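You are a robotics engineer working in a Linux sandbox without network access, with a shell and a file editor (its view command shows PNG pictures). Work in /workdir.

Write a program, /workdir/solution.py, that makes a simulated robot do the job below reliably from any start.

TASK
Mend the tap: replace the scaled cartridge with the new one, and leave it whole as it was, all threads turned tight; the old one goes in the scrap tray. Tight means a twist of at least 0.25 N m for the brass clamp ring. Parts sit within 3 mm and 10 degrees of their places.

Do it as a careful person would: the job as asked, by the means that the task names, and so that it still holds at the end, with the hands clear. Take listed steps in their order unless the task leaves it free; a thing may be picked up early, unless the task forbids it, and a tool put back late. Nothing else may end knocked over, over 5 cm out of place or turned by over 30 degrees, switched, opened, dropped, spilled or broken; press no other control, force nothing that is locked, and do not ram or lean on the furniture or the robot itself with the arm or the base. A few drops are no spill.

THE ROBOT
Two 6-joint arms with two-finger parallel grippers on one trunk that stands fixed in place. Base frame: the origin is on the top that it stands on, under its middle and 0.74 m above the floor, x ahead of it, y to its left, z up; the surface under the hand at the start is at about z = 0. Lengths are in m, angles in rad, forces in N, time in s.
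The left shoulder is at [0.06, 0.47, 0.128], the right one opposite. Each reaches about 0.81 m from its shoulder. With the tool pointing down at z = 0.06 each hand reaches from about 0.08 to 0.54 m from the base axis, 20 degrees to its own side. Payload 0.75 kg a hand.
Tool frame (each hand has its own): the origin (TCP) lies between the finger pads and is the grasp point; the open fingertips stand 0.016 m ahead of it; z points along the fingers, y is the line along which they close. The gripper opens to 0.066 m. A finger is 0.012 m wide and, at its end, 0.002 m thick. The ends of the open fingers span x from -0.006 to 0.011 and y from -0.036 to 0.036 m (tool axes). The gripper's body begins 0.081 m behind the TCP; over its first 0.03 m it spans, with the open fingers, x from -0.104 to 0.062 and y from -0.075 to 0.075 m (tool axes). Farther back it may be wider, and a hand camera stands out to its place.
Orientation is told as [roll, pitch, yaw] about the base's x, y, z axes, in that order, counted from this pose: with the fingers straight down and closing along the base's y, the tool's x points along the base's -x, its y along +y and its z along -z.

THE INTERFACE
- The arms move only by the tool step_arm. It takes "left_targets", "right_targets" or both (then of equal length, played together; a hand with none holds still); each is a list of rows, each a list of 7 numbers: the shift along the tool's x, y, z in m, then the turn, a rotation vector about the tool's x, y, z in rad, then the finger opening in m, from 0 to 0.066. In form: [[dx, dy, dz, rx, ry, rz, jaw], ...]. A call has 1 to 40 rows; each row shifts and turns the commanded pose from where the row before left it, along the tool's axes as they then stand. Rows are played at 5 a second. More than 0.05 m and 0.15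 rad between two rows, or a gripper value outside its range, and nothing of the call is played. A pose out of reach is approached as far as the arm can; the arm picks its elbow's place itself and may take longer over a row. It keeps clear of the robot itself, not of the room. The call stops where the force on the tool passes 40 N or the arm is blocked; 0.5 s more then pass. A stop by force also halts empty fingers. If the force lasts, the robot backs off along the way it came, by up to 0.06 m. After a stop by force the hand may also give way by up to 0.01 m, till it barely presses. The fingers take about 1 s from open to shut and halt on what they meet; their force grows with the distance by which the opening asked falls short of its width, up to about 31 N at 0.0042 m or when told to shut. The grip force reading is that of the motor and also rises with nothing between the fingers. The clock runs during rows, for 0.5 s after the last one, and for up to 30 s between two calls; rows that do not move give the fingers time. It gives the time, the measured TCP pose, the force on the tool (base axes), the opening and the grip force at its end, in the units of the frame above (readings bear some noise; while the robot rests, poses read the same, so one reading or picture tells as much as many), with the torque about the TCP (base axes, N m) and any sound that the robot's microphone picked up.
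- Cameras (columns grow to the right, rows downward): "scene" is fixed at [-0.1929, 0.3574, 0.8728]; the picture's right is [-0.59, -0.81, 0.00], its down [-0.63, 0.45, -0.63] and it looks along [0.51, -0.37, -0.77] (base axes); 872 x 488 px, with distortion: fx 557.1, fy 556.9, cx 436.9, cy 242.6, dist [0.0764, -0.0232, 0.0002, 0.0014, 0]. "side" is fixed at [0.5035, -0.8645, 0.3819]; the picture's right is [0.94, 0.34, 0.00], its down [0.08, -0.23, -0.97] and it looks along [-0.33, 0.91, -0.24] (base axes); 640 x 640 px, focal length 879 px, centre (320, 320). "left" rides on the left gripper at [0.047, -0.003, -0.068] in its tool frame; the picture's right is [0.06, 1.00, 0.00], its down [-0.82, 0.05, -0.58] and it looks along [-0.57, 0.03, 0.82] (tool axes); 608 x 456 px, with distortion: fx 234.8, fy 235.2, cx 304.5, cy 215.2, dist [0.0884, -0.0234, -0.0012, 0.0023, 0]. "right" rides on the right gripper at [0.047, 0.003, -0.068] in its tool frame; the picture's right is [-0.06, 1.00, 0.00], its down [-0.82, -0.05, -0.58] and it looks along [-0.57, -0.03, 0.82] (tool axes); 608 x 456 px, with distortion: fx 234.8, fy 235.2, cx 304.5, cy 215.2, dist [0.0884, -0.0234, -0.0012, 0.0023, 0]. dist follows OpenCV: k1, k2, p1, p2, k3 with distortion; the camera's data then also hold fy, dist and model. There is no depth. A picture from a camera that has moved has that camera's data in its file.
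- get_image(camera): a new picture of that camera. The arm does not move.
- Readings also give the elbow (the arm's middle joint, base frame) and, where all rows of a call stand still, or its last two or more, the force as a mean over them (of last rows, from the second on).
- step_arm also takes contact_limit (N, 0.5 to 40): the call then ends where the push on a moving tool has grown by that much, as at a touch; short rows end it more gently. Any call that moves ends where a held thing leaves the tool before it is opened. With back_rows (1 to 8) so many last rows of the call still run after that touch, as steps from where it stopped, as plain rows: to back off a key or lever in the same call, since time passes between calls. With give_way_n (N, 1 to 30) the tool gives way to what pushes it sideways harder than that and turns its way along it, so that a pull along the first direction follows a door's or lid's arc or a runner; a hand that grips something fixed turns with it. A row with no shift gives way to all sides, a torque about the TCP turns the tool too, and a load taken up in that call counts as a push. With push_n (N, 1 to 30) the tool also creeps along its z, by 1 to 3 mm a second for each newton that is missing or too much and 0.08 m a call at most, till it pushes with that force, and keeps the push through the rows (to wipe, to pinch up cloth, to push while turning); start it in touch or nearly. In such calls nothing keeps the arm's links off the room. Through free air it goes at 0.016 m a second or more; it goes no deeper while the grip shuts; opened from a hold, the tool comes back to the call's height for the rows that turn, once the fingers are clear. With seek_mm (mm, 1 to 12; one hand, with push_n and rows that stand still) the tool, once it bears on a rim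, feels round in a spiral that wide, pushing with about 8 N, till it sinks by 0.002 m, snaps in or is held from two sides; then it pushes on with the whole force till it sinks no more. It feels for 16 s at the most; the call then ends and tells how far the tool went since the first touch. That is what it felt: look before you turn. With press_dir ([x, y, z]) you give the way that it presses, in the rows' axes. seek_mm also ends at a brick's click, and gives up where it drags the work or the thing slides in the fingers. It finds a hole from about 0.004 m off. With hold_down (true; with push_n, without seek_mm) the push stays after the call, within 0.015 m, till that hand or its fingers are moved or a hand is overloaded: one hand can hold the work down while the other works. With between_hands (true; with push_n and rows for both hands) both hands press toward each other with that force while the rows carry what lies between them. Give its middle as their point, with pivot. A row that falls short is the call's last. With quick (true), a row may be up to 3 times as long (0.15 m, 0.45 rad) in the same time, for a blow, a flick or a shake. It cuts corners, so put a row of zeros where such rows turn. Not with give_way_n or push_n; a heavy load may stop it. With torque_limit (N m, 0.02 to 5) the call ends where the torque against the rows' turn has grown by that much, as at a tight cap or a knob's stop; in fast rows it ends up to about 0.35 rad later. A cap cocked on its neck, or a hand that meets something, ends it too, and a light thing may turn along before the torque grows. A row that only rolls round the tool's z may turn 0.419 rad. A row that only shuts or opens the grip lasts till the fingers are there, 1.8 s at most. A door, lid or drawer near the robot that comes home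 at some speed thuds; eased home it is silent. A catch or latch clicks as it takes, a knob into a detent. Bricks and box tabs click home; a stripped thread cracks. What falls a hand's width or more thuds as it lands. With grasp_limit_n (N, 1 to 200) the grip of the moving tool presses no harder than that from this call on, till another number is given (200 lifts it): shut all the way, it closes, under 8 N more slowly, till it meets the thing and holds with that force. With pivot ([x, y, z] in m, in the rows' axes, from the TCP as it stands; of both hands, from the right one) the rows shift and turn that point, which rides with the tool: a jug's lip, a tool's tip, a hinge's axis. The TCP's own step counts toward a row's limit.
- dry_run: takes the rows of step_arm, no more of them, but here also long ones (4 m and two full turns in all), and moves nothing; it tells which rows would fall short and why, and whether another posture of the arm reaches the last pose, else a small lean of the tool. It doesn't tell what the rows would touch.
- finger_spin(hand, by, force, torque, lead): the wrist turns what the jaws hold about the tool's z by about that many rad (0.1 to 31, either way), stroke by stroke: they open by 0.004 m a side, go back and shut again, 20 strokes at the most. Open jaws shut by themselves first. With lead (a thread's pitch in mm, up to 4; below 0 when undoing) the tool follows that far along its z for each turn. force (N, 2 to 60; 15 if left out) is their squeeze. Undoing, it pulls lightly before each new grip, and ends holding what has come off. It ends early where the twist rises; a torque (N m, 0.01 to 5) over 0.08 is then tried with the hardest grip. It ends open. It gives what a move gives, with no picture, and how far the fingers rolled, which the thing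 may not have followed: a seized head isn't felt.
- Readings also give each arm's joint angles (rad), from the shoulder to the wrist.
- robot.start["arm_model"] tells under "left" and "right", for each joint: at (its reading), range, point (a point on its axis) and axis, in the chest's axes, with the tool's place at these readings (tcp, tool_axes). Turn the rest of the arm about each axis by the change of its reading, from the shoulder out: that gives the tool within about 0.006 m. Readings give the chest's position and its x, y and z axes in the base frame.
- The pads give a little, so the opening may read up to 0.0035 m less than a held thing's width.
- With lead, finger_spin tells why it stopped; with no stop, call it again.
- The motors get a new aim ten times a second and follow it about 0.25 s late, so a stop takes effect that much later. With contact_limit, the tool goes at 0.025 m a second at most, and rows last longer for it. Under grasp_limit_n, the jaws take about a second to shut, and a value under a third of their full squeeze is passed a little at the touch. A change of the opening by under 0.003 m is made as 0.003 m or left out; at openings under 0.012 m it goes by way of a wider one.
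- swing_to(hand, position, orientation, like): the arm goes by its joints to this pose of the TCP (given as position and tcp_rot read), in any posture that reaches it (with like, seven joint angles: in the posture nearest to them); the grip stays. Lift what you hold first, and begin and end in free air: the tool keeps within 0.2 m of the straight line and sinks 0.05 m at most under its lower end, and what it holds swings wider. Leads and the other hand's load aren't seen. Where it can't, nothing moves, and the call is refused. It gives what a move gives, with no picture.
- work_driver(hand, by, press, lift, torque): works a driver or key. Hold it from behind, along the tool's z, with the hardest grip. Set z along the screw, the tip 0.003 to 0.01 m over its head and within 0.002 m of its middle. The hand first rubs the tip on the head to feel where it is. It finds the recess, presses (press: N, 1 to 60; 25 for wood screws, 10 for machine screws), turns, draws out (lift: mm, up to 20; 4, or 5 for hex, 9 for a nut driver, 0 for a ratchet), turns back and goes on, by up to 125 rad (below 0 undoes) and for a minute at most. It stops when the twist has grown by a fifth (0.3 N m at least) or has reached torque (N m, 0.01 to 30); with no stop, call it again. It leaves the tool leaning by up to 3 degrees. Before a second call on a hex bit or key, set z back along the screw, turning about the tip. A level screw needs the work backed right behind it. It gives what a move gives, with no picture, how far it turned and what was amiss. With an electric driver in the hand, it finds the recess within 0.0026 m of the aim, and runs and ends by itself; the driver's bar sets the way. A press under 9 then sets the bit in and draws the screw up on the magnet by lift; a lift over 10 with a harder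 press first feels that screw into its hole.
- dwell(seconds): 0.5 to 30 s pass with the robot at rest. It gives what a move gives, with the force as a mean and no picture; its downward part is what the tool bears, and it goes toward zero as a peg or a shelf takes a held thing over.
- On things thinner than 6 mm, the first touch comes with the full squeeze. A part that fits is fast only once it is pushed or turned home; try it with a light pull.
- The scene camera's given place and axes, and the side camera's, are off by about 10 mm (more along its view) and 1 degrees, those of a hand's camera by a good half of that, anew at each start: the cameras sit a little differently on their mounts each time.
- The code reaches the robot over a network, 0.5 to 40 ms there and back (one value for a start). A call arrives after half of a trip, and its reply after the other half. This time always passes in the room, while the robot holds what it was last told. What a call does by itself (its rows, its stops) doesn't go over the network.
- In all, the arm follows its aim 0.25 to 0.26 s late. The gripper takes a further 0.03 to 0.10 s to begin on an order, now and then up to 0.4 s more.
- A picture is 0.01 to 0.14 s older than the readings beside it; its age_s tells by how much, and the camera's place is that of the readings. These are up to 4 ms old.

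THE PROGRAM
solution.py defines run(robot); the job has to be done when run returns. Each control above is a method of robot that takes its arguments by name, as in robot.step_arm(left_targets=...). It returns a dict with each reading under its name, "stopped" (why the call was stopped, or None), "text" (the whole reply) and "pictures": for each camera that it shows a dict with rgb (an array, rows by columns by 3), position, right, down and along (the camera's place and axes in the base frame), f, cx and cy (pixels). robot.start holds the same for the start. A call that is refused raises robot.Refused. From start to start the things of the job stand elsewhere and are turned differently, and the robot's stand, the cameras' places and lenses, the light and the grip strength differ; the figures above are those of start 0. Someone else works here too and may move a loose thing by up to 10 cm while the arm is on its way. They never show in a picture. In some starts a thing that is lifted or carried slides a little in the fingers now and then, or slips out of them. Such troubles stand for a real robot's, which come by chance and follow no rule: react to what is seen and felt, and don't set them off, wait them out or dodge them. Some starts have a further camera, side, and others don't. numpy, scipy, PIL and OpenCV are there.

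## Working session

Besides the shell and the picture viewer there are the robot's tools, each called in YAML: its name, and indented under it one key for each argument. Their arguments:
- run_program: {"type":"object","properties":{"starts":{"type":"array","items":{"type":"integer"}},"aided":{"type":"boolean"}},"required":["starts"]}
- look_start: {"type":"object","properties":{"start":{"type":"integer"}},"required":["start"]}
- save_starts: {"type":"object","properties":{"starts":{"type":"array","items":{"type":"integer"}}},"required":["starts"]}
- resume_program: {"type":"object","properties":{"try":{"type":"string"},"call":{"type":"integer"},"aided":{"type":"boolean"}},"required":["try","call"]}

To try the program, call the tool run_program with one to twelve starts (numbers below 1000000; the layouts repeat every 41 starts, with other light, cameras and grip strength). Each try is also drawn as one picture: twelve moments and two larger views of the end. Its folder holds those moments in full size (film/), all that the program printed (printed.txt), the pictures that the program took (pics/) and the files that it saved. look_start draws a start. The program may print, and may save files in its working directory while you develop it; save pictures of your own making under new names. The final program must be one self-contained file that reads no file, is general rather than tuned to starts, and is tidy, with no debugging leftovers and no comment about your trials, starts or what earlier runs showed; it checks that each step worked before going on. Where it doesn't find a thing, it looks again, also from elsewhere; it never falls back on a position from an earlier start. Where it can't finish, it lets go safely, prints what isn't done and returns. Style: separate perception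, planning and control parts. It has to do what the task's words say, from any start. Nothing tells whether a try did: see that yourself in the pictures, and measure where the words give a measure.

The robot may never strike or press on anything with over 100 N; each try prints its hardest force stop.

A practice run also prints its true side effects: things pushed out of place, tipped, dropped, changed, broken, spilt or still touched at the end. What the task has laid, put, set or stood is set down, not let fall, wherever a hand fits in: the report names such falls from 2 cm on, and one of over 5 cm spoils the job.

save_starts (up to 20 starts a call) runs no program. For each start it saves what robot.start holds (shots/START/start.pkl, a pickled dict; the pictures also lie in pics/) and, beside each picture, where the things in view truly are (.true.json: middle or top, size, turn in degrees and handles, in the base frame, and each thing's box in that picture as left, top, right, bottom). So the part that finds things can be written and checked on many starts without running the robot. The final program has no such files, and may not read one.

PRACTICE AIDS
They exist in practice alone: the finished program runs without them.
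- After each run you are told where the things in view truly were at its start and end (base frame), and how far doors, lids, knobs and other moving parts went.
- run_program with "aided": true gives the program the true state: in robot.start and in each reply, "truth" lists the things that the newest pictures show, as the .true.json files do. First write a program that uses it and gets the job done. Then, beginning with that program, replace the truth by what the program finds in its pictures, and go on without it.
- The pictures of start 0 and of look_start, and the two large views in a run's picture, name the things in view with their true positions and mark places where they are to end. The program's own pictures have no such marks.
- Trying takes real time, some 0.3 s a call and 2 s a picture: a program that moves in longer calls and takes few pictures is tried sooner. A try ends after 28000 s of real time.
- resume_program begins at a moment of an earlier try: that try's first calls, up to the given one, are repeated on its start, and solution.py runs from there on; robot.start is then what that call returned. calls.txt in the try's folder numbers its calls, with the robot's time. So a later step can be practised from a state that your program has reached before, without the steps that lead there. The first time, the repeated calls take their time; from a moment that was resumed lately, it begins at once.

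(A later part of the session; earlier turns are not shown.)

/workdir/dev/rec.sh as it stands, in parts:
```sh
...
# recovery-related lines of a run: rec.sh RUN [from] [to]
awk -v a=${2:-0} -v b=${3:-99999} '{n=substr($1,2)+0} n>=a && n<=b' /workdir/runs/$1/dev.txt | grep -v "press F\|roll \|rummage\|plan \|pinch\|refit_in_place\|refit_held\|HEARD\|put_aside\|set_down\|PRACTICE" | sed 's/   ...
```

run_program:
  starts: [1,7,10]
  aided: true

```text
start 1: the program ran to its end; ended at 1493 s after 695 calls; force stops 0; side effects: tp ring is still touched; picture: runs/028_start1/film.png
truly, at the start (base frame, m): spare basin tap middle [0.255, 0.03, 0.055], turned -47.0 degrees; new cartridge middle [0.302, 0.287, 0.042], turned 96.0 degrees; chrome dome middle [0.269, 0.043, 0.117], turned -47.0 degrees; chrome lever middle [0.24, 0.016, 0.15], turned -47.0 degrees; scrap top [0.287, -0.262, 0.004], turned -112.0 degrees; cartridge board middle [0.251, 0.252, 0.004], turned -116.0 degrees; scrap tray middle [0.287, -0.262, 0.018], turned -112.0 degrees; tap leaflet middle [0.528, 0.009, 0.133], turned -88.0 degrees
truly, at the end (base frame, m): spare basin tap middle [0.255, 0.03, 0.055], turned -47.0 degrees; new cartridge middle [0.303, 0.291, 0.042], turned 95.0 degrees; brass clamp ring middle [0.219, -0.002, 0.311], turned 5.0 degrees; chrome dome middle [0.107, 0.232, 0.019], turned -13.0 degrees; chrome lever middle [0.133, 0.121, 0.009], turned -30.0 degrees; scaled cartridge middle [0.27, 0.042, 0.118], turned -47.0 degrees; scrap top [0.287, -0.262, 0.004], turned -112.0 degrees; cartridge board middle [0.251, 0.257, 0.004], turned -118.0 degrees; tap leaflet middle [0.528, 0.009, 0.133], turned -88.0 degrees; scrap tray middle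 [0.287, -0.262, 0.018], turned -112.0 degrees
truly, parts that move: iron heat dial turns from 0 (shut) to 270 (open) degrees: 0 at the start, 0 to 0 on the way, 0 at the end
#87 Trouble in lever off the lever slipped out of the fingers
#236 RESULT lever 3 lean 14
#236 Trouble in lay lever 1 the lever cannot be gripped where it is
#276 Trouble in lay lever 1 the lever cannot be gripped where it is
#319 Trouble in lay lever 1 the lever cannot be gripped where it is
#384 RESULT lever 1 lean 13
#427 Trouble in lay dome 2 the left arm was stopped on its way
#519 Trouble in stand dome 2 the right arm was stopped on its way
#604 RESULT dome 2 lean 0
#695 Trouble in lay clamp ring 2 there is no place to put the clamp ring
#695 Trouble in lay clamp ring 2 there is no place to put the clamp ring
#695 Trouble in lay clamp ring 2 there is no place to put the clamp ring
#695 Trouble in stand clamp ring 2 there is no place to put the clamp ring
#695 Trouble in stand clamp ring 2 there is no place to put the clamp ring
#695 Trouble in stand clamp ring 2 there is no place to put the clamp ring
#695 Trouble in verify there is no place to put the clamp ring
#695 Trouble in verify there is no place to put the clamp ring
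#695 Trouble in verify there is no place to put the clamp ring
#695 RESULT clamp ring 2 lean 83
#695 Trouble in lay new cartridge 1 there is no place to put the clamp ring
#695 Trouble in lay new cartridge 1 there is no place to put the clamp ring
#695 Trouble in lay new cartridge 1 there is no place to put the clamp ring
#695 Trouble in stand new cartridge 1 there is no place to put the clamp ring
#695 Trouble in stand new cartridge 1 there is no place to put the clamp ring
#695 Trouble in stand new cartridge 1 there is no place to put the clamp ring
#695 Trouble in verify there is no place to put the clamp ring
#695 Trouble in verify there is no place to put the clamp ring
#695 Trouble in verify there is no place to put the clamp ring
#695 RESULT new cartridge 1 lean 2
#695 Trouble in rest there is no place to put the clamp ring
#695 Trouble in rest there is no place to put the clamp ring
#695 Trouble in rest there is no place to put the clamp ring

start 7: the program ran to its end; ended at 464 s after 278 calls; force stops 0; side effects: none; picture: runs/028_start7/film.png
truly, at the start (base frame, m): spare basin tap middle [0.2, 0.03, 0.055], turned -154.0 degrees; new cartridge middle [0.186, 0.257, 0.034], turned 25.0 degrees; chrome dome middle [0.209, 0.012, 0.117], turned -154.0 degrees; chrome lever middle [0.191, 0.048, 0.15], turned -154.0 degrees; scrap top [0.255, -0.211, 0.004], turned -63.0 degrees; scrap tray middle [0.255, -0.211, 0.018], turned -63.0 degrees; tap leaflet middle [0.54, 0.1, 0.133], turned -93.0 degrees; cartridge board middle [0.257, 0.389, 0.004], turned -65.0 degrees; blue shorts middle [0.539, -0.299, 0.033], its own corners (two of the hem, then the upper outer ends) [[0.493, -0.289, 0.001], [0.502, -0.419, 0.001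], [0.607, -0.417, 0.006], [0.632, -0.269, 0.002]], the middle of its top edge [0.559, -0.375, 0.001], 18% lying open
truly, at the end (base frame, m): spare basin tap middle [0.2, 0.03, 0.055], turned -154.0 degrees; new cartridge middle [0.186, 0.257, 0.034], turned 25.0 degrees; chrome dome middle [0.209, 0.012, 0.117], turned -154.0 degrees; chrome lever middle [0.071, -0.094, 0.012], turned 64.0 degrees; scaled cartridge middle [0.207, 0.012, 0.118], turned -154.0 degrees; scrap top [0.255, -0.211, 0.004], turned -63.0 degrees; cartridge board middle [0.257, 0.389, 0.004], turned -65.0 degrees; scrap tray middle [0.255, -0.211, 0.018], turned -63.0 degrees; blue shorts middle [0.539, -0.299, 0.033], its own corners (two of the hem, then the upper outer ends) [[0.493, -0.289, 0.001], [0.502, -0.419, 0.001], [0.607, -0.417, 0.006], [0.632, -0.269, 0.002]], the middle of its top edge [0.559, -0.375, 0.001], 18% lying open
 on its way
#166 Trouble in stand lever 1 the right arm was stopped on its way
#168 Trouble in stand lever 1 the right arm was stopped on its way
#170 Trouble in verify the right arm was stopped on its way
#172 Trouble in verify the right arm was stopped on its way
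#174 Trouble in verify the right arm was stopped on its way
#174 RESULT lever 1 lean 105
#176 Trouble in dome off the right arm was stopped on its way
#178 Trouble in dome off the right arm was stopped on its way
#180 Trouble in dome off the right arm was stopped on its way
#182 Trouble in lay dome 2 the right arm was stopped on its way
#184 Trouble in lay dome 2 the right arm was stopped on its way
#186 Trouble in lay dome 2 the right arm was stopped on its way
#188 Trouble in stand dome 2 the right arm was stopped on its way
#190 Trouble in stand dome 2 the right arm was stopped on its way
#192 Trouble in stand dome 2 the right arm was stopped on its way
#194 Trouble in verify the right arm was stopped on its way
#197 Trouble in verify the right arm was stopped on its way
#199 Trouble in verify the right arm was stopped on its way
#199 RESULT dome 2 lean 0
#201 Trouble in ring off the right arm was stopped on its way
#204 Trouble in ring off the right arm was stopped on its way
#206 Trouble in ring off the right arm was stopped on its way
#208 Trouble in lay clamp ring 2 the right arm was stopped on its way
#210 Trouble in lay clamp ring 2 the right arm was stopped on its way
#212 Trouble in lay clamp ring 2 the right arm was stopped on its way
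#224 Trouble in stand clamp ring 2 the right arm was stopped on its way
#226 Trouble in stand clamp ring 2 the right arm was stopped on its way
#228 Trouble in stand clamp ring 2 the right arm was stopped on its way
#230 Trouble in verify the right arm was stopped on its way
#232 Trouble in verify the right arm was stopped on its way
#234 Trouble in verify the right arm was stopped on its way
#234 RESULT clamp ring 2 lean 0
#236 Trouble in lay new cartridge 1 the right arm was stopped on its way
#238 Trouble in lay new cartridge 1 the right arm was stopped on its way
#241 Trouble in lay new cartridge 1 the right arm was stopped on its way
#243 Trouble in stand new cartridge 1 the right arm was stopped on its way
#246 Trouble in stand new cartridge 1 the right arm was stopped on its way
#248 Trouble in stand new cartridge 1 the right arm was stopped on its way
#250 Trouble in verify the right arm was stopped on its way
#276 RESULT new cartridge 1 lean 0

start 10: the program ran to its end; ended at 1385 s after 670 calls; force stops 0; side effects: tp ring is still touched; picture: runs/028_start10/film.png
truly, at the start (base frame, m): spare basin tap middle [0.189, 0.057, 0.055], turned -61.0 degrees; new cartridge middle [0.378, 0.311, 0.034], turned 14.0 degrees; chrome dome middle [0.207, 0.067, 0.117], turned -61.0 degrees; chrome lever middle [0.172, 0.048, 0.15], turned -61.0 degrees; scrap top [0.321, -0.229, 0.004], turned -74.0 degrees; scrap tray middle [0.321, -0.229, 0.018], turned -74.0 degrees; cartridge board middle [0.258, 0.378, 0.004], turned -73.0 degrees; tap leaflet middle [0.578, 0.043, 0.133], turned -91.0 degrees; blue shorts middle [0.539, -0.299, 0.033], its own corners (two of the hem, then the upper outer ends) [[0.493, -0.289, 0.001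], [0.502, -0.419, 0.001], [0.607, -0.417, 0.006], [0.632, -0.269, 0.002]], the middle of its top edge [0.559, -0.375, 0.001], 18% lying open
truly, at the end (base frame, m): spare basin tap middle [0.189, 0.057, 0.055], turned -61.0 degrees; new cartridge middle [0.378, 0.311, 0.034], turned 14.0 degrees; brass clamp ring middle [0.216, 0.002, 0.299], turned 135.0 degrees; chrome dome middle [0.23, 0.239, 0.019], turned 28.0 degrees; chrome lever middle [0.123, 0.199, 0.009], turned -30.0 degrees; scaled cartridge middle [0.207, 0.066, 0.118], turned -61.0 degrees; scrap top [0.321, -0.229, 0.004], turned -74.0 degrees; scrap tray middle [0.321, -0.229, 0.018], turned -74.0 degrees; cartridge board middle [0.258, 0.378, 0.004], turned -73.0 degrees; tap leaflet middle [0.578, 0.043, 0.133], turned -91.0 degrees
#209 RESULT lever 3 lean 14
#209 Trouble in lay lever 1 the lever cannot be gripped where it is
#248 Trouble in lay lever 1 the lever cannot be gripped where it is
#288 Trouble in lay lever 1 the lever cannot be gripped where it is
#352 RESULT lever 1 lean 14
#462 Trouble in stand dome 2 the right arm was stopped on its way
#550 RESULT dome 2 lean 0
#620 Trouble in lay clamp ring 2 the left arm was stopped on its way
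#670 Trouble in lay clamp ring 2 there is no place to put the clamp ring
#670 Trouble in lay clamp ring 2 there is no place to put the clamp ring
#670 Trouble in stand clamp ring 2 there is no place to put the clamp ring
#670 Trouble in stand clamp ring 2 there is no place to put the clamp ring
#670 Trouble in stand clamp ring 2 there is no place to put the clamp ring
#670 Trouble in verify there is no place to put the clamp ring
#670 Trouble in verify there is no place to put the clamp ring
#670 Trouble in verify there is no place to put the clamp ring
#670 RESULT clamp ring 2 lean 80
#670 Trouble in lay new cartridge 1 there is no place to put the clamp ring
#670 Trouble in lay new cartridge 1 there is no place to put the clamp ring
#670 Trouble in lay new cartridge 1 there is no place to put the clamp ring
#670 Trouble in stand new cartridge 1 there is no place to put the clamp ring
#670 Trouble in stand new cartridge 1 there is no place to put the clamp ring
#670 Trouble in stand new cartridge 1 there is no place to put the clamp ring
#670 Trouble in verify there is no place to put the clamp ring
#670 Trouble in verify there is no place to put the clamp ring
#670 Trouble in verify there is no place to put the clamp ring
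#670 RESULT new cartridge 1 lean 1
#670 Trouble in rest there is no place to put the clamp ring
#670 Trouble in rest there is no place to put the clamp ring
#670 Trouble in rest there is no place to put the clamp ring
```

```bash
cd /workdir; awk '{n=substr($1,2)+0} n>=80 && n<=700' runs/028_start1/dev.txt | grep -v "rummage\|roll \|no place" | sed 's/  */ /g; s/ [0-9.]*s$//' | cut -c1-200 | head -260
```

```text
#80 pinch lever 0.0409 force 32.7
#81 HEARD pop
#81 press F=0 in tap [[0.7 0.2 6.4] mm, lean [-0.2 -0. ], yaw -0.0] w 0.0409 Fz -9.0
#82 press F=0 in tap [[0.7 0.5 9.9] mm, lean [-0.2 -0. ], yaw -0.1] w 0.0409 Fz -8.9
#83 press F=0 in tap [[ 0.8 -0.7 14.9] mm, lean [-0.3 -0.1], yaw -0.1] w 0.0409 Fz -7.9
#84 press F=0 in tap [[ 1.1 -0.8 20.1] mm, lean [-0.3 -0.1], yaw -0.2] w 0.0409 Fz -8.9
#84 put_aside left t=193
#86 STOP step_arm stopped in row 8 (left hand): the held thing left the tool; the commanded pose is now the []
#87 FALL lever from [0.208 0.103 0.166] in tap [[-82.8 -3.2 15.9] mm, lean [ 1.8 -5.1], yaw 9.8]
#87 PRINT Trouble in lever off the lever slipped out of the fingers
#90 take_off lever t=201
#90 _study tap t=201
#102 refit_in_place tap 0.67 moved [-0.4 -0.3 -1.2] yaw -0.2 tilt 0.1 lean 0.1 yaw -46.9 | true@102 [0.255, 0.03, 0.055] d=[-2 2 -1] yaw -47.0 tilt 0
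#102 study tap 0.67 moved [-0.4 -0.3 -1.2] yaw -0.2 tilt 0.1 lean 0.1 yaw -46.9 | true@102 [0.255, 0.03, 0.055] d=[-2 2 -1] yaw -47.0 tilt 0
#102 _search lever 0.14 . t=218
#115 locate lever 0.29 moved [24.9 70.5 5.6] yaw 29.4 tilt 18.0 lean 24.0 yaw 31.0 | true@115 [0.259, 0.134, 0.015] d=[-8 8 -9] yaw 24.0 tilt 14
#115 _study lever t=246
#128 locate lever 0.44 moved [ 7.7 0.2 -5.3] yaw -4.6 tilt 29.1 lean 17.4 yaw 22.7 | true@128 [0.259, 0.134, 0.015] d=[-3 4 -3] yaw 24.0 tilt 14
#128 study lever 0.48 moved [ 7.6 -0.3 -5.4] yaw -3.0 tilt 29.7 lean 15.4 yaw 24.7 | true@128 [0.259, 0.134, 0.015] d=[-2 4 -1] yaw 24.0 tilt 14
#128 ===== lay lever 3
#128 park lever t=302
#128 plan lever L none
#128 plan lever R none
#131 refit_in_place lever 0.57 moved [0.5 0.2 0.1] yaw -0.4 tilt 0.4 lean 15.1 yaw 24.2 | true@131 [0.259, 0.134, 0.015] d=[-2 4 -1] yaw 24.0 tilt 14
#134 refit_in_place lever 0.47 moved [0.2 0.4 1.1] yaw -0.0 tilt 0.3 lean 14.8 yaw 24.2 | true@134 [0.259, 0.134, 0.015] d=[-2 4 0] yaw 24.0 tilt 14
#136 pinch lever 0.0403 force 33.4
#136 _hand_over left t=338
#140 refit_held lever 0.49 moved [-0. -0. 0.4] yaw -1.4 tilt 1.2 lean 88.4 yaw 178.8 | true@140 [0.218, -0.001, 0.258] d=[0 3 0] yaw 176.0 tilt 87
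#143 refit_offered lever 0.49 moved [-1.5 -3.5 6.1] yaw -0.0 tilt 1.4 lean 87.5 yaw 179.7 | true@143 [0.218, -0.001, 0.262] d=[-2 0 2] yaw 176.0 tilt 87
#145 refit_offered lever 0.51 moved [-0.2 0.2 0.5] yaw 0.1 tilt 0.9 lean 87.0 yaw -179.5 | true@145 [0.218, -0.001, 0.263] d=[-2 0 1] yaw 176.0 tilt 87
#149 refit_offered lever 0.57 moved [ 0.7 -0.5 0.8] yaw -0.7 tilt 0.5 lean 87.0 yaw 179.4 | true@149 [0.218, -0.001, 0.264] d=[-1 0 1] yaw 176.0 tilt 87
#152 pinch lever 0.0405 force 33.5
#155 put_aside right t=370
#160 refit_held lever 0.54 moved [-0.4 2.4 0.8] yaw -0.3 tilt 1.7 lean 178.4 yaw -4.6 | true@160 [0.125, -0.053, 0.035] d=[-1 -2 1] yaw 30.0 tilt 179
#160 set_down right . t=384
#164 press F=0 in tap [[ 15.8 -184.8 -111.9] mm, lean [-0.3 0.2], yaw 42.2] w 0.0405 Fz 14.6
#168 refit_in_place lever 0.57 moved [0.6 1.3 0.3] yaw -1.1 tilt 0.3 lean 179.7 yaw 84.1 | true@168 [0.125, -0.055, 0.012] d=[-2 -2 0] yaw 30.0 tilt 180
#168 ===== stand lever 3
#168 park lever t=392
#168 _study lever t=392
#182 locate lever 0.49 moved [ 0.2 0.3 -0.1] yaw 0.3 tilt 0.9 lean 179.2 yaw -109.5 | true@182 [0.125, -0.055, 0.012] d=[-1 -1 0] yaw 30.0 tilt 180
#182 study lever 0.48 moved [ 0.2 0.2 -0.1] yaw 0.3 tilt 1.0 lean 179.0 yaw -91.1 | true@182 [0.125, -0.055, 0.012] d=[-1 -1 0] yaw 30.0 tilt 180
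#182 plan lever L none
#182 plan lever R none
#186 refit_in_place lever 0.61 moved [-0. -0.2 0.1] yaw -0.3 tilt 0.3 lean 179.2 yaw -55.1 | true@186 [0.125, -0.055, 0.012] d=[-1 -2 0] yaw 30.0 tilt 180
#190 refit_in_place lever 0.61 moved [-0.3 -0.2 0.1] yaw 0.6 tilt 0.4 lean 179.2 yaw -122.4 | true@190 [0.125, -0.055, 0.012] d=[-1 -2 1] yaw 30.0 tilt 180
#193 pinch lever 0.0407 force 33.2
#193 _hand_over right t=455
#197 refit_held lever 0.64 moved [ 0. -0.5 -0.4] yaw 1.3 tilt 0.2 lean 95.1 yaw -178.9 | true@197 [0.216, -0.001, 0.26] d=[-2 0 1] yaw 172.0 tilt 95
#200 refit_offered lever 0.56 moved [1.4 2. 1.8] yaw -1.6 tilt 1.3 lean 96.2 yaw 178.9 | true@200 [0.217, -0.001, 0.263] d=[0 1 0] yaw 172.0 tilt 95
#202 refit_offered lever 0.51 moved [0. 1.7 0.6] yaw -0.4 tilt 0.5 lean 96.6 yaw 178.9 | true@202 [0.217, -0.001, 0.264] d=[0 2 0] yaw 172.0 tilt 95
#208 refit_offered lever 0.45 moved [-0.2 0.3 1.7] yaw 0.6 tilt 0.6 lean 96.2 yaw -179.9 | true@208 [0.217, -0.001, 0.266] d=[ 0 3 -1] yaw 172.0 tilt 95
#211 pinch lever 0.0405 force 32.5
#214 put_aside left t=486
#218 refit_held lever 0.38 moved [-0.4 0.9 0.3] yaw 0.5 tilt 0.5 lean 10.6 yaw 61.1 | true@218 [0.143, 0.173, 0.036] d=[-1 5 -1] yaw 60.0 tilt 9
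#218 set_down left . t=501
#221 press F=0 in tap [[-220.7 -14.4 -132.9] mm, lean [10.3 3. ], yaw 107.1] w 0.0405 Fz 13.1
#225 refit_in_place lever 0.52 moved [-0.4 -0.1 -0.2] yaw 0.1 tilt 1.1 lean 11.6 yaw 60.1 | true@225 [0.142, 0.173, 0.009] d=[-1 4 -1] yaw 59.0 tilt 10
#225 ===== verify
#225 _study lever t=508
#236 locate lever 0.51 moved [-1.5 -0.4 -1. ] yaw 0.2 tilt 1.7 lean 13.2 yaw 60.2 | true@236 [0.142, 0.173, 0.009] d=[-3 4 -3] yaw 59.0 tilt 10
#236 study lever 0.51 moved [-1.4 -0.1 -0.9] yaw 0.1 tilt 2.9 lean 13.7 yaw 60.0 | true@236 [0.142, 0.173, 0.009] d=[-3 4 -4] yaw 59.0 tilt 10
#236 PRINT RESULT lever 3 lean 14
#236 ===== lay lever 1
#236 park lever t=529
#236 plan lever L none
#236 plan lever R none
#236 plan lever L none
#236 plan lever R none
#236 PRINT Trouble in lay lever 1 the lever cannot be gripped where it is
#236 park lever t=529
#236 _study tap t=529
#250 refit_in_place tap 0.70 moved [-0. -0.1 0.1] yaw 0.0 tilt 0.1 lean 0.1 yaw -46.8 | true@250 [0.255, 0.03, 0.055] d=[-2 2 -1] yaw -47.0 tilt 0
#250 study tap 0.70 moved [-0. -0.1 0.1] yaw 0.0 tilt 0.1 lean 0.1 yaw -46.8 | true@250 [0.255, 0.03, 0.055] d=[-2 2 -1] yaw -47.0 tilt 0
#250 _search lever 0.14 . t=575
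#264 locate lever 0.48 moved [-1.4 -1.4 -3.1] yaw -2.0 tilt 6.9 lean 12.9 yaw 58.8 | true@264 [0.142, 0.173, 0.009] d=[-4 1 -6] yaw 59.0 tilt 10
#264 _study lever t=602
#276 locate lever 0.49 moved [1.6 1.4 3.7] yaw 2.1 tilt 7.5 lean 13.6 yaw 60.2 | true@276 [0.142, 0.173, 0.009] d=[-2 4 -3] yaw 59.0 tilt 10
#276 study lever 0.50 moved [1.6 1.5 3.3] yaw 1.5 tilt 7.1 lean 13.7 yaw 59.5 | true@276 [0.142, 0.173, 0.009] d=[-2 4 -3] yaw 59.0 tilt 10
#276 plan lever L none
#276 plan lever R none
#276 plan lever L none
#276 plan lever R none
#276 PRINT Trouble in lay lever 1 the lever cannot be gripped where it is
#276 park lever t=655
#276 _study tap t=655
#290 refit_in_place tap 0.72 moved [0. 0.2 0.3] yaw 0.0 tilt 0.0 lean 0.0 yaw -46.8 | true@290 [0.255, 0.03, 0.055] d=[-2 2 -1] yaw -47.0 tilt 0
#290 study tap 0.72 moved [0. 0.2 0.3] yaw 0.0 tilt 0.0 lean 0.0 yaw -46.8 | true@290 [0.255, 0.03, 0.055] d=[-2 2 -1] yaw -47.0 tilt 0
#290 _search lever 0.14 . t=701
#306 locate lever 0.41 moved [-0.6 -0.2 -1.7] yaw -1.8 tilt 0.9 lean 12.9 yaw 57.8 | true@306 [0.142, 0.173, 0.009] d=[-4 2 -5] yaw 59.0 tilt 10
#306 _study lever t=730
#319 locate lever 0.49 moved [ 0.5 -0.1 1.5] yaw 2.4 tilt 0.9 lean 13.6 yaw 60.2 | true@319 [0.142, 0.173, 0.009] d=[-2 4 -4] yaw 59.0 tilt 10
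#319 study lever 0.50 moved [ 0.7 -0. 1.8] yaw 2.4 tilt 0.8 lean 13.7 yaw 60.2 | true@319 [0.142, 0.173, 0.009] d=[-2 4 -3] yaw 59.0 tilt 10
#319 plan lever L none
#319 plan lever R none
#319 plan lever L none
#319 plan lever R none
#319 PRINT Trouble in lay lever 1 the lever cannot be gripped where it is
#319 ===== stand lever 1
#319 park lever t=787
#319 _study tap t=787
#335 refit_in_place tap 0.70 moved [-0.1 0. -0.1] yaw 0.1 tilt 0.0 lean 0.0 yaw -46.7 | true@335 [0.255, 0.03, 0.055] d=[-2 2 -1] yaw -47.0 tilt 0
#335 study tap 0.70 moved [-0.1 0. -0.1] yaw 0.1 tilt 0.0 lean 0.0 yaw -46.7 | true@335 [0.255, 0.03, 0.055] d=[-2 2 -1] yaw -47.0 tilt 0
#335 _study lever t=835
#348 locate lever 0.52 moved [ 0.1 0.3 -0.1] yaw -0.2 tilt 0.6 lean 13.4 yaw 59.9 | true@348 [0.142, 0.173, 0.009] d=[-2 4 -3] yaw 59.0 tilt 10
#348 study lever 0.51 moved [0.1 0.3 0.2] yaw -0.2 tilt 0.8 lean 13.8 yaw 59.9 | true@348 [0.142, 0.173, 0.009] d=[-2 4 -3] yaw 59.0 tilt 10
#351 refit_in_place lever 0.47 moved [0.3 0.4 0.2] yaw -0.4 tilt 0.3 lean 13.6 yaw 59.5 | true@351 [0.142, 0.173, 0.009] d=[-2 4 -3] yaw 59.0 tilt 10
#354 refit_in_place lever 0.44 moved [0.8 0.1 0.6] yaw 0.4 tilt 1.7 lean 12.1 yaw 59.9 | true@354 [0.142, 0.173, 0.009] d=[-1 4 -1] yaw 59.0 tilt 10
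#359 pinch lever 0.0412 force 32.8
#359 put_aside left t=894
#363 refit_held lever 0.44 moved [ 0.1 -0.5 -0. ] yaw -1.4 tilt 0.3 lean 10.4 yaw -31.5 | true@363 [0.132, 0.124, 0.035] d=[-1 4 -1] yaw -32.0 tilt 9
#363 set_down left . t=900
#367 press F=0 in tap [[-161.7 -4.3 -134.1] mm, lean [ 3.2 -10.2], yaw 16.7] w 0.0412 Fz 10.1
#371 refit_in_place lever 0.44 moved [ 0.2 -1.1 -0.9] yaw -1.2 tilt 0.6 lean 11.1 yaw -31.2 | true@371 [0.133, 0.121, 0.009] d=[-1 4 -2] yaw -30.0 tilt 10
#371 ===== verify
#371 _study lever t=908
#384 locate lever 0.54 moved [-1.1 0.4 -0.2] yaw 0.7 tilt 4.1 lean 12.5 yaw -30.1 | true@384 [0.133, 0.121, 0.009] d=[-1 4 -2] yaw -30.0 tilt 10
#384 study lever 0.56 moved [-1.1 0.3 -0.1] yaw 0.4 tilt 4.1 lean 12.6 yaw -30.3 | true@384 [0.133, 0.121, 0.009] d=[-2 4 -2] yaw -30.0 tilt 10
#384 PRINT RESULT lever 1 lean 13
#384 ===== dome off
#384 take_off dome t=930
#384 park dome t=930
#388 refit_in_place tap 0.65 moved [0.3 0.5 0.2] yaw -0.1 tilt 0.1 lean 0.0 yaw -46.8 | true@388 [0.255, 0.03, 0.055] d=[-2 3 -1] yaw -47.0 tilt 0
#390 refit_in_place tap 0.62 moved [0.6 0. 0. ] yaw 0.1 tilt 0.2 lean 0.2 yaw -46.7 | true@390 [0.255, 0.03, 0.055] d=[-2 3 -1] yaw -47.0 tilt 0
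#393 pinch dome 0.0545 force 33.1
#394 HEARD pop
#394 press F=0 in tap [[ 0.7 -0.6 4.3] mm, lean [-0.1 0. ], yaw 0.0] w 0.0545 Fz -7.4
#395 press F=0 in tap [[ 0.5 -0.4 7.6] mm, lean [ 0. -0.1], yaw -0.0] w 0.0545 Fz -6.7
#396 press F=0 in tap [[ 0.3 -0.4 10.2] mm, lean [ 0.2 -0.1], yaw 0.0] w 0.0545 Fz -8.1
#397 press F=0 in tap [[ 0.7 -0.4 12.9] mm, lean [ 0.2 -0.1], yaw -0.1] w 0.0545 Fz -7.0
#398 press F=0 in tap [[ 1.1 -0.7 15.8] mm, lean [ 0.1 -0.1], yaw -0.0] w 0.0545 Fz -8.9
#399 press F=0 in tap [[-0.5 0.3 18.1] mm, lean [ 0.5 -0.2], yaw 0.1] w 0.0545 Fz -7.5
#400 press F=0 in tap [[ 1.3 -0.3 21.4] mm, lean [ 0.3 -0.2], yaw 0.3] w 0.0545 Fz -8.0
#401 press F=0 in tap [[-0.3 0.4 21.7] mm, lean [ 0.5 -0.3], yaw -0.1] w 0.0545 Fz -1.7
#402 press F=4 in tap [[ 0.4 -0.9 24.1] mm, lean [0.2 0.1], yaw -0.1] w 0.0545 Fz -5.9
#403 press F=4 in tap [[ 0.9 -0.7 28.6] mm, lean [-0. 0.], yaw 0.3] w 0.0545 Fz -7.5
#404 press F=4 in tap [[ 2.5 -1.1 35.2] mm, lean [-0.2 0.1], yaw -0.0] w 0.0545 Fz -6.4
#404 put_aside left t=972
#408 refit_held dome 0.48 moved [-0. -0.1 -0.4] yaw -0.1 tilt 0.4 lean 0.5 yaw -59.9 | true@408 [0.106, 0.232, 0.047] d=[-2 4 -1] yaw -60.0 tilt 0
#408 set_down left . t=980
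#411 press F=0 in tap [[-250.3 10.8 -97.8] mm, lean [0.1 0.1], yaw -13.6] w 0.0545 Fz 12.6
#415 refit_in_place dome 0.51 moved [ 0.1 -0.1 -1.1] yaw 0.4 tilt 0.1 lean 0.1 yaw -59.6 | true@415 [0.106, 0.232, 0.019] d=[-2 4 -1] yaw -61.0 tilt 0
#415 ===== lay dome 2
#415 park dome t=986
#415 plan dome L none
#415 plan dome R none
#419 refit_in_place dome 0.53 moved [ 0. -0.1 -0.2] yaw 0.3 tilt 0.1 lean 0.2 yaw -59.3 | true@419 [0.106, 0.232, 0.019] d=[-2 4 -1] yaw -61.0 tilt 0
#421 refit_in_place dome 0.51 moved [0.3 0.1 0.5] yaw -0.3 tilt 0.1 lean 0.3 yaw -59.6 | true@421 [0.106, 0.232, 0.019] d=[-1 4 -1] yaw -61.0 tilt 0
#423 pinch dome 0.0545 force 33.2
#423 _hand_over left t=997
#426 STOP step_arm ['left hand out of reach, approached as far as the arm can: row 3 (row 3: joint 6 at its end (1 is at the shoulder); short by 0.019 m and 0.087 rad)']
#427 PRINT Trouble in lay dome 2 the left arm was stopped on its way
#427 put_aside left t=1009
#431 refit_held dome 0.43 moved [0. 0. 0.1] yaw -0.1 tilt 0.2 lean 0.5 yaw -60.0 | true@431 [0.105, 0.233, 0.043] d=[-1 4 0] yaw -61.0 tilt 1
#431 set_down left . t=1020
#436 press F=0 in tap [[-247.6 9.8 -97.5] mm, lean [-0. 0.1], yaw -13.5] w 0.0545 Fz 16.1
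#440 refit_in_place dome 0.51 moved [ 0.7 -0.5 -0.8] yaw 0.2 tilt 0.2 lean 0.2 yaw -59.8 | true@440 [0.108, 0.229, 0.019] d=[-2 4 -1] yaw -61.0 tilt 0
#440 park dome t=1028
#440 _study tap t=1028
#455 refit_in_place tap 0.67 moved [-1. -0.6 -0.5] yaw -0.1 tilt 0.2 lean 0.1 yaw -46.7 | true@455 [0.255, 0.03, 0.055] d=[-2 2 -1] yaw -47.0 tilt 0
#455 study tap 0.67 moved [-1. -0.6 -0.5] yaw -0.1 tilt 0.2 lean 0.1 yaw -46.7 | true@455 [0.255, 0.03, 0.055] d=[-2 2 -1] yaw -47.0 tilt 0
#455 plan dome L none
#455 plan dome R none
#458 refit_in_place dome 0.54 moved [ 0.1 0.1 -0.3] yaw 0.7 tilt 0.1 lean 0.2 yaw -59.1 | true@458 [0.108, 0.229, 0.019] d=[-2 4 -1] yaw -61.0 tilt 0
#460 refit_in_place dome 0.53 moved [0.1 0.2 0.4] yaw -0.6 tilt 0.1 lean 0.1 yaw -59.7 | true@460 [0.108, 0.229, 0.019] d=[-2 4 -1] yaw -61.0 tilt 0
#462 pinch dome 0.0545 force 32.9
#462 _hand_over left t=1070
#466 refit_held dome 0.63 moved [0.1 0.1 0.2] yaw -0.2 tilt 0.2 lean 80.6 yaw 62.9 | true@466 [0.22, -0.003, 0.298] d=[0 3 0] yaw 15.0 tilt 81
#469 refit_offered dome 0.54 moved [-1.1 -3.6 6.1] yaw -0.2 tilt 5.0 lean 84.6 yaw 65.3 | true@469 [0.22, -0.003, 0.302] d=[-1 -1 2] yaw 14.0 tilt 81
#473 refit_offered dome 0.46 moved [-0.2 2.1 0.8] yaw 0.3 tilt 3.9 lean 81.1 yaw 64.1 | true@473 [0.22, -0.003, 0.304] d=[-2 1 1] yaw 14.0 tilt 81
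#476 refit_offered dome 0.55 moved [-0.2 0.1 0.7] yaw 0.3 tilt 0.5 lean 81.4 yaw 64.0 | true@476 [0.22, -0.003, 0.304] d=[-2 1 1] yaw 14.0 tilt 82
#478 pinch dome 0.0547 force 33.4
#481 put_aside right t=1099
#486 refit_held dome 0.45 moved [ 0.4 0.1 -0.7] yaw 0.0 tilt 0.8 lean 179.5 yaw -139.8 | true@486 [0.144, -0.092, 0.044] d=[ 1 0 -2] yaw 120.0 tilt 180
#486 set_down right . t=1113
#489 press F=0 in tap [[ 16.8 -183.9 -60.4] mm, lean [0. 0.2], yaw -170.0] w 0.0547 Fz 7.4
#493 refit_in_place dome 0.50 moved [ 0.1 -1. -0.1] yaw -0.2 tilt 1.7 lean 178.3 yaw -123.9 | true@490 [0.145, -0.092, 0.019] d=[ 0 -1 0] yaw 120.0 tilt 180
#493 ===== stand dome 2
#493 park dome t=1119
#493 _study dome t=1119
#508 locate dome 0.48 moved [ 1.2 -0.6 -0.8] yaw -110.6 tilt 5.9 lean 175.0 yaw -104.7 | true@490 [0.145, -0.092, 0.019] d=[ 1 -2 -1] yaw 120.0 tilt 180
#508 study dome 0.46 moved [-0.2 0. 0.1] yaw -111.3 tilt 1.8 lean 179.5 yaw -46.5 | true@490 [0.145, -0.092, 0.019] d=[ 0 -1 0] yaw 120.0 tilt 180
#508 plan dome L none
#508 plan dome R none
#511 refit_in_place dome 0.37 moved [-0.3 -0.1 -2. ] yaw 0.6 tilt 0.2 lean 179.6 yaw -81.0 | true@490 [0.145, -0.092, 0.019] d=[-1 -1 -2] yaw 120.0 tilt 180
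#513 refit_in_place dome 0.49 moved [0.3 0.1 0.7] yaw -0.3 tilt 0.3 lean 179.7 yaw -150.4 | true@490 [0.145, -0.092, 0.019] d=[ 0 -1 -1] yaw 120.0 tilt 180
#515 pinch dome 0.0553 force 32.4
#515 _hand_over right t=1179
#518 STOP step_arm ['right hand out of reach, approached as far as the arm can: row 5 (row 5: joint 6 at its end (1 is at the shoulder); short by 0.017 m and 0.07 rad)']
#519 PRINT Trouble in stand dome 2 the right arm was stopped on its way
#519 put_aside right t=1191
#522 refit_held dome 0.36 moved [-0.6 0.1 0.6] yaw -0.2 tilt 1.4 lean 178.7 yaw 147.9 | true@522 [0.144, -0.091, 0.043] d=[-1 -1 0] yaw 129.0 tilt 180
#522 set_down right . t=1202
#527 press F=0 in tap [[ 15.5 -183.6 -59.1] mm, lean [0. 0.1], yaw 47.2] w 0.0553 Fz 7.4
#531 refit_in_place dome 0.31 moved [-1. -2.1 1.1] yaw -0.0 tilt 0.2 lean 179.8 yaw 2.4 | true@531 [0.145, -0.09, 0.019] d=[-2 -3 1] yaw 129.0 tilt 180
#531 park dome t=1211
#531 _study tap t=1211
#550 refit_in_place tap 0.66 moved [ 0.1 0.1 -0.1] yaw 0.0 tilt 0.1 lean 0.0 yaw -46.7 | true@550 [0.255, 0.03, 0.055] d=[-2 2 -1] yaw -47.0 tilt 0
#550 study tap 0.66 moved [ 0.1 0.1 -0.1] yaw 0.0 tilt 0.1 lean 0.0 yaw -46.7 | true@550 [0.255, 0.03, 0.055] d=[-2 2 -1] yaw -47.0 tilt 0
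#550 plan dome L none
#550 plan dome R none
#556 refit_in_place dome 0.32 moved [ 1.1 -0.5 0.3] yaw 0.1 tilt 0.2 lean 179.6 yaw 40.7 | true@556 [0.145, -0.09, 0.019] d=[-1 -4 1] yaw 129.0 tilt 180
#559 refit_in_place dome 0.32 moved [-0. 0.1 -0.3] yaw -0.4 tilt 0.6 lean 179.4 yaw -161.3 | true@559 [0.145, -0.09, 0.019] d=[-1 -4 1] yaw 129.0 tilt 180
#561 pinch dome 0.056 force 32.6
#561 _hand_over right t=1272
#564 refit_held dome 0.40 moved [ 2.8 2. -2.4] yaw 2.3 tilt 4.8 lean 103.2 yaw -111.1 | true@564 [0.223, -0.002, 0.297] d=[-1 2 1] yaw 3.0 tilt 99
#567 refit_offered dome 0.65 moved [-0.3 1.4 -0.5] yaw 0.8 tilt 2.4 lean 101.1 yaw -108.8 | true@567 [0.221, -0.002, 0.297] d=[1 4 1] yaw 3.0 tilt 99
#570 refit_offered dome 0.56 moved [-0.6 -0.3 -0.7] yaw 0.1 tilt 1.7 lean 99.4 yaw -108.6 | true@570 [0.221, -0.002, 0.297] d=[0 3 0] yaw 3.0 tilt 99
#572 refit_offered dome 0.53 moved [-0.2 0.2 -0.7] yaw 0.0 tilt 1.1 lean 98.8 yaw -107.4 | true@572 [0.221, -0.002, 0.297] d=[ 0 4 -1] yaw 3.0 tilt 99
#574 pinch dome 0.0564 force 33.2
#577 put_aside left t=1298
#583 refit_held dome 0.46 moved [ 0.2 -0.4 -0.6] yaw 0.1 tilt 0.6 lean 0.6 yaw -120.0 | true@583 [0.106, 0.233, 0.044] d=[-2 3 -1] yaw -13.0 tilt 1
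#583 set_down left . t=1316
#588 press F=0 in tap [[-249.6 11.8 -97.4] mm, lean [-0. -0.1], yaw -73.0] w 0.0564 Fz 14.0
#592 refit_in_place dome 0.39 moved [ 0.5 -1.1 -2.8] yaw 0.0 tilt 0.1 lean 0.1 yaw -120.0 | true@592 [0.107, 0.232, 0.019] d=[-2 3 -3] yaw -13.0 tilt 0
#592 ===== verify
#592 _study dome t=1324
#604 locate dome 0.57 moved [-0.8 1. 1.8] yaw 117.5 tilt 0.4 lean 0.3 yaw -2.5 | true@604 [0.107, 0.232, 0.019] d=[-3 4 -1] yaw -13.0 tilt 0
#604 study dome 0.52 moved [-0.6 1. 1.5] yaw 115.2 tilt 0.1 lean 0.0 yaw -4.8 | true@604 [0.107, 0.232, 0.019] d=[-2 4 -1] yaw -13.0 tilt 0
#604 PRINT RESULT dome 2 lean 0
#604 ===== ring off
#604 take_off clamp ring t=1345
#604 _unscrew t=1345
#609 refit_in_place tap 0.65 moved [ 0.1 -0.1 0.8] yaw 0.1 tilt 0.4 lean 0.4 yaw -46.6 | true@609 [0.255, 0.03, 0.055] d=[-2 2 0] yaw -47.0 tilt 0
#615 refit_in_place tap 0.59 moved [0.4 0.1 0. ] yaw 0.1 tilt 0.0 lean 0.4 yaw -46.5 | true@615 [0.255, 0.03, 0.055] d=[-2 2 0] yaw -47.0 tilt 0
#618 pinch clamp ring 0.05 force 33.2
#624 pinch clamp ring 0.049 force 32.6
#630 pinch clamp ring 0.0485 force 32.8
#636 pinch clamp ring 0.0494 force 32.9
#639 pinch clamp ring 0.0492 force 32.7
#640 press F=0 in tap [[-0.9 -0.4 9.3] mm, lean [ 0.1 -0.1], yaw -0.1] w 0.0492 Fz -4.5
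#641 press F=0 in tap [[-1. -0.4 12.4] mm, lean [ 0.2 -0.1], yaw -0.1] w 0.0492 Fz -9.6
#642 press F=0 in tap [[-1.2 -0.4 13.9] mm, lean [ 0.2 -0.1], yaw -0.1] w 0.0492 Fz -9.0
#643 press F=0 in tap [[-1.1 -0.4 15.1] mm, lean [ 0.2 -0.1], yaw -0.1] w 0.0492 Fz -9.9
#644 press F=0 in tap [[-1. -0.3 16.1] mm, lean [ 0.1 -0.1], yaw 0.0] w 0.0492 Fz -9.9
#645 press F=0 in tap [[-1.1 -0.4 16.6] mm, lean [ 0.1 -0.1], yaw 0.0] w 0.0492 Fz -7.1
#645 put_aside left t=1426
#649 refit_held clamp ring 0.52 moved [ 1.5 -1.3 0.9] yaw -0.1 tilt 0.4 lean 1.2 yaw 179.8 | true@649 [0.39, 0.322, 0.043] d=[-2 3 1] yaw 36.0 tilt 0
#649 set_down left . t=1437
#654 press F=0 in tap [[-123.9 278.9 -99.6] mm, lean [-0.6 -0.5], yaw -133.7] w 0.0486 Fz 12.6
#658 refit_in_place clamp ring 0.54 moved [ 1. -1.1 -1.1] yaw -0.1 tilt 0.3 lean 0.3 yaw 179.9 | true@658 [0.387, 0.324, 0.012] d=[-1 3 -1] yaw 35.0 tilt 0
#658 ===== lay clamp ring 2
#658 park clamp ring t=1445
#658 plan clamp ring L none
#658 plan clamp ring R none
#658 plan clamp ring R none
#662 refit_in_place clamp ring 0.58 moved [-0.1 -0.1 -0.2] yaw 0.6 tilt 0.1 lean 0.3 yaw -179.5 | true@662 [0.387, 0.324, 0.012] d=[-1 3 -1] yaw 35.0 tilt 0
#666 refit_in_place clamp ring 0.48 moved [-1. 1.3 1.9] yaw 0.0 tilt 0.7 lean 0.4 yaw -179.5 | true@666 [0.387, 0.324, 0.012] d=[-2 4 1] yaw 35.0 tilt 0
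#669 pinch clamp ring 0.0498 force 32.2
#669 _hand_over left t=1456
#674 refit_held clamp ring 0.53 moved [ 0. -0.4 -0.1] yaw -0.1 tilt 0.1 lean 80.5 yaw 167.3 | true@674 [0.22, -0.002, 0.302] d=[-1 3 -1] yaw 5.0 tilt 81
#677 refit_offered clamp ring 0.49 moved [-0.6 -3.6 7.1] yaw 0.1 tilt 1.4 lean 81.8 yaw 166.9 | true@677 [0.22, -0.002, 0.307] d=[-1 -1 1] yaw 5.0 tilt 81
#683 refit_offered clamp ring 0.47 moved [-0.1 0.2 2.9] yaw 0.5 tilt 0.7 lean 82.4 yaw 167.2 | true@683 [0.22, -0.002, 0.309] d=[-2 -1 2] yaw 5.0 tilt 81
#687 refit_offered clamp ring 0.38 moved [ 1. 2.2 -1. ] yaw -0.1 tilt 0.6 lean 83.0 yaw 167.1 | true@687 [0.22, -0.002, 0.31] d=[-1 1 0] yaw 5.0 tilt 81
#692 pinch clamp ring 0.0502 force 32.8
#695 put_aside right t=1493
#695 put_aside right t=1493
#695 put_aside right t=1493
#695 ===== stand clamp ring 2
#695 put_aside right t=1493
```

```bash
cd /workdir && awk '{n=substr($1,2)+0} n>=80 && n<=172' runs/028_start7/dev.txt | grep -v "rummage\|roll \|no place" | sed 's/  */ /g; s/ [0-9.]*s$//' | cut -c1-260 | head -100
```

```text
#80 refit_in_place tap 0.54 moved [ 0. 0.4 -0.7] yaw -0.0 tilt 0.3 lean 0.3 yaw -153.8 | true@80 [0.2, 0.03, 0.055] d=[-7 5 -1] yaw -154.0 tilt 0
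#82 refit_in_place tap 0.54 moved [-0.4 0.1 0.9] yaw -0.2 tilt 0.2 lean 0.2 yaw -154.1 | true@82 [0.2, 0.03, 0.055] d=[-7 5 0] yaw -154.0 tilt 0
#87 pinch lever 0.0405 force 33.0
#88 HEARD pop
#88 press F=0 in tap [[ 0.8 -0.6 5. ] mm, lean [-0. 0.3], yaw -0.1] w 0.0405 Fz -4.4
#89 press F=0 in tap [[ 1.2 -0.5 9.7] mm, lean [-0. 0.3], yaw -0.1] w 0.0405 Fz -8.2
#90 press F=0 in tap [[ 1.2 -0.8 14.9] mm, lean [-0. 0.3], yaw -0.2] w 0.0405 Fz -8.6
#91 press F=0 in tap [[ 1.1 -1.2 19.1] mm, lean [-0.1 0.3], yaw -0.2] w 0.0405 Fz -8.9
#91 put_aside left t=207
#95 refit_held lever 0.45 moved [-0.6 0.7 0.5] yaw -0.4 tilt 2.6 lean 12.7 yaw -30.4 | true@95 [0.119, 0.151, 0.033] d=[-7 5 0] yaw -30.0 tilt 11
#95 set_down left . t=215
#99 press F=0 in tap [[ -14.2 -185.2 -134.8] mm, lean [8.8 5.7], yaw 124.0] w 0.0405 Fz 12.3
#103 refit_in_place lever 0.49 moved [-1.1 -0.4 -0.6] yaw 0.4 tilt 0.6 lean 11.1 yaw -29.6 | true@103 [0.119, 0.148, 0.009] d=[-7 5 -1] yaw -30.0 tilt 10
#103 ===== lay lever 3
#103 park lever t=223
#103 plan lever L none
#103 plan lever R none
#103 plan lever R none
#107 refit_in_place lever 0.45 moved [-0.1 0. 0.4] yaw -0.6 tilt 0.5 lean 11.3 yaw -30.2 | true@107 [0.119, 0.148, 0.009] d=[-8 6 -1] yaw -30.0 tilt 10
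#109 refit_in_place lever 0.46 moved [0.2 0.2 0.5] yaw 0.2 tilt 1.1 lean 11.5 yaw -30.1 | true@109 [0.119, 0.148, 0.009] d=[-7 6 -1] yaw -30.0 tilt 10
#112 pinch lever 0.0405 force 33.1
#112 _hand_over left t=233
#116 refit_held lever 0.47 moved [-0.2 0.3 0.7] yaw 1.0 tilt 0.4 lean 79.6 yaw 58.8 | true@116 [0.262, -0.01, 0.315] d=[-7 4 0] yaw 19.0 tilt 79
#119 refit_offered lever 0.74 moved [ 4. -2. 4.3] yaw -0.2 tilt 1.5 lean 80.5 yaw 59.7 | true@119 [0.263, -0.01, 0.319] d=[-4 3 0] yaw 18.0 tilt 79
#122 refit_offered lever 0.71 moved [-0.6 -0.7 1. ] yaw -0.1 tilt 0.6 lean 80.5 yaw 60.1 | true@122 [0.263, -0.01, 0.32] d=[-5 3 0] yaw 17.0 tilt 79
#124 refit_offered lever 0.69 moved [-0.1 0.1 0.1] yaw 0.8 tilt 0.9 lean 81.2 yaw 60.4 | true@124 [0.263, -0.01, 0.321] d=[-5 2 -1] yaw 17.0 tilt 79
#127 pinch lever 0.0411 force 32.9
#130 put_aside right t=263
#133 STOP step_arm ['right hand out of reach, approached as far as the arm can: row 9 (row 9: joint 4 at its end (1 is at the shoulder); short by 0.009 m and 0.052 rad)']
#134 PRINT Trouble in lay lever 3 the right arm was stopped on its way
#134 put_aside right t=272
#135 STOP step_arm ['right hand out of reach, approached as far as the arm can: row 1 (row 1: joint 4 at its end (1 is at the shoulder); short by 0.008 m and 0.035 rad)']
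#136 PRINT Trouble in lay lever 3 the right arm was stopped on its way
#136 put_aside right t=273
#137 STOP step_arm ['right hand out of reach, approached as far as the arm can: row 1 (row 1: joint 4 at its end (1 is at the shoulder); short by 0.008 m and 0.035 rad)']
#138 PRINT Trouble in lay lever 3 the right arm was stopped on its way
#138 ===== stand lever 3
#138 put_aside right t=275
#139 STOP step_arm ['right hand out of reach, approached as far as the arm can: row 1 (row 1: joint 4 at its end (1 is at the shoulder); short by 0.006 m and 0.017 rad)']
#140 PRINT Trouble in stand lever 3 the right arm was stopped on its way
#140 put_aside right t=277
#142 STOP step_arm ['right hand out of reach, approached as far as the arm can: row 1 (row 1: joint 4 at its end (1 is at the shoulder); short by 0.007 m and 0.035 rad)']
#143 PRINT Trouble in stand lever 3 the right arm was stopped on its way
#143 put_aside right t=279
#145 STOP step_arm ['right hand out of reach, approached as far as the arm can: row 1 (row 1: joint 4 at its end (1 is at the shoulder); short by 0.005 m and 0.035 rad)']
#146 PRINT Trouble in stand lever 3 the right arm was stopped on its way
#146 ===== verify
#146 put_aside right t=282
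#147 STOP step_arm ['right hand out of reach, approached as far as the arm can: row 1 (row 1: joint 4 at its end (1 is at the shoulder); short by 0.008 m and 0.035 rad)']
#148 PRINT Trouble in verify the right arm was stopped on its way
#148 put_aside right t=283
#150 STOP step_arm ['right hand out of reach, approached as far as the arm can: row 1 (row 1: joint 4 at its end (1 is at the shoulder); short by 0.004 m and 0.017 rad)']
#151 PRINT Trouble in verify the right arm was stopped on its way
#151 put_aside right t=286
#152 STOP step_arm ['right hand out of reach, approached as far as the arm can: row 1 (row 1: joint 4 at its end (1 is at the shoulder); short by 0.007 m and 0.035 rad)']
#153 PRINT Trouble in verify the right arm was stopped on its way
#153 PRINT RESULT lever 3 lean 95
#153 ===== lay lever 1
#153 put_aside right t=288
#155 STOP step_arm ['right hand out of reach, approached as far as the arm can: row 1 (row 1: joint 4 at its end (1 is at the shoulder); short by 0.004 m and 0.017 rad)']
#156 PRINT Trouble in lay lever 1 the right arm was stopped on its way
#156 put_aside right t=290
#157 STOP step_arm ['right hand out of reach, approached as far as the arm can: row 1 (row 1: joint 4 at its end (1 is at the shoulder); short by 0.007 m and 0.035 rad)']
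#158 PRINT Trouble in lay lever 1 the right arm was stopped on its way
#158 put_aside right t=292
#160 STOP step_arm ['right hand out of reach, approached as far as the arm can: row 1 (row 1: joint 4 at its end (1 is at the shoulder); short by 0.004 m and 0.017 rad)']
#161 PRINT Trouble in lay lever 1 the right arm was stopped on its way
#161 ===== stand lever 1
#161 put_aside right t=294
#162 STOP step_arm ['right hand out of reach, approached as far as the arm can: row 1 (row 1: joint 4 at its end (1 is at the shoulder); short by 0.005 m and 0.017 rad)']
#163 PRINT Trouble in stand lever 1 the right arm was stopped on its way
#163 put_aside right t=296
#165 STOP step_arm ['right hand out of reach, approached as far as the arm can: row 1 (row 1: joint 4 at its end (1 is at the shoulder); short by 0.005 m and 0.017 rad)']
#166 PRINT Trouble in stand lever 1 the right arm was stopped on its way
#166 put_aside right t=298
#167 STOP step_arm ['right hand out of reach, approached as far as the arm can: row 1 (row 1: joint 4 at its end (1 is at the shoulder); short by 0.008 m and 0.035 rad)']
#168 PRINT Trouble in stand lever 1 the right arm was stopped on its way
#168 ===== verify
#168 put_aside right t=300
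#169 STOP step_arm ['right hand out of reach, approached as far as the arm can: row 1 (row 1: joint 4 at its end (1 is at the shoulder); short by 0.006 m and 0.035 rad)']
#170 PRINT Trouble in verify the right arm was stopped on its way
#170 put_aside right t=302
#171 STOP step_arm ['right hand out of reach, approached as far as the arm can: row 1 (row 1: joint 4 at its end (1 is at the shoulder); short by 0.007 m and 0.035 rad)']
#172 PRINT Trouble in verify the right arm was stopped on its way
#172 put_aside right t=303
```

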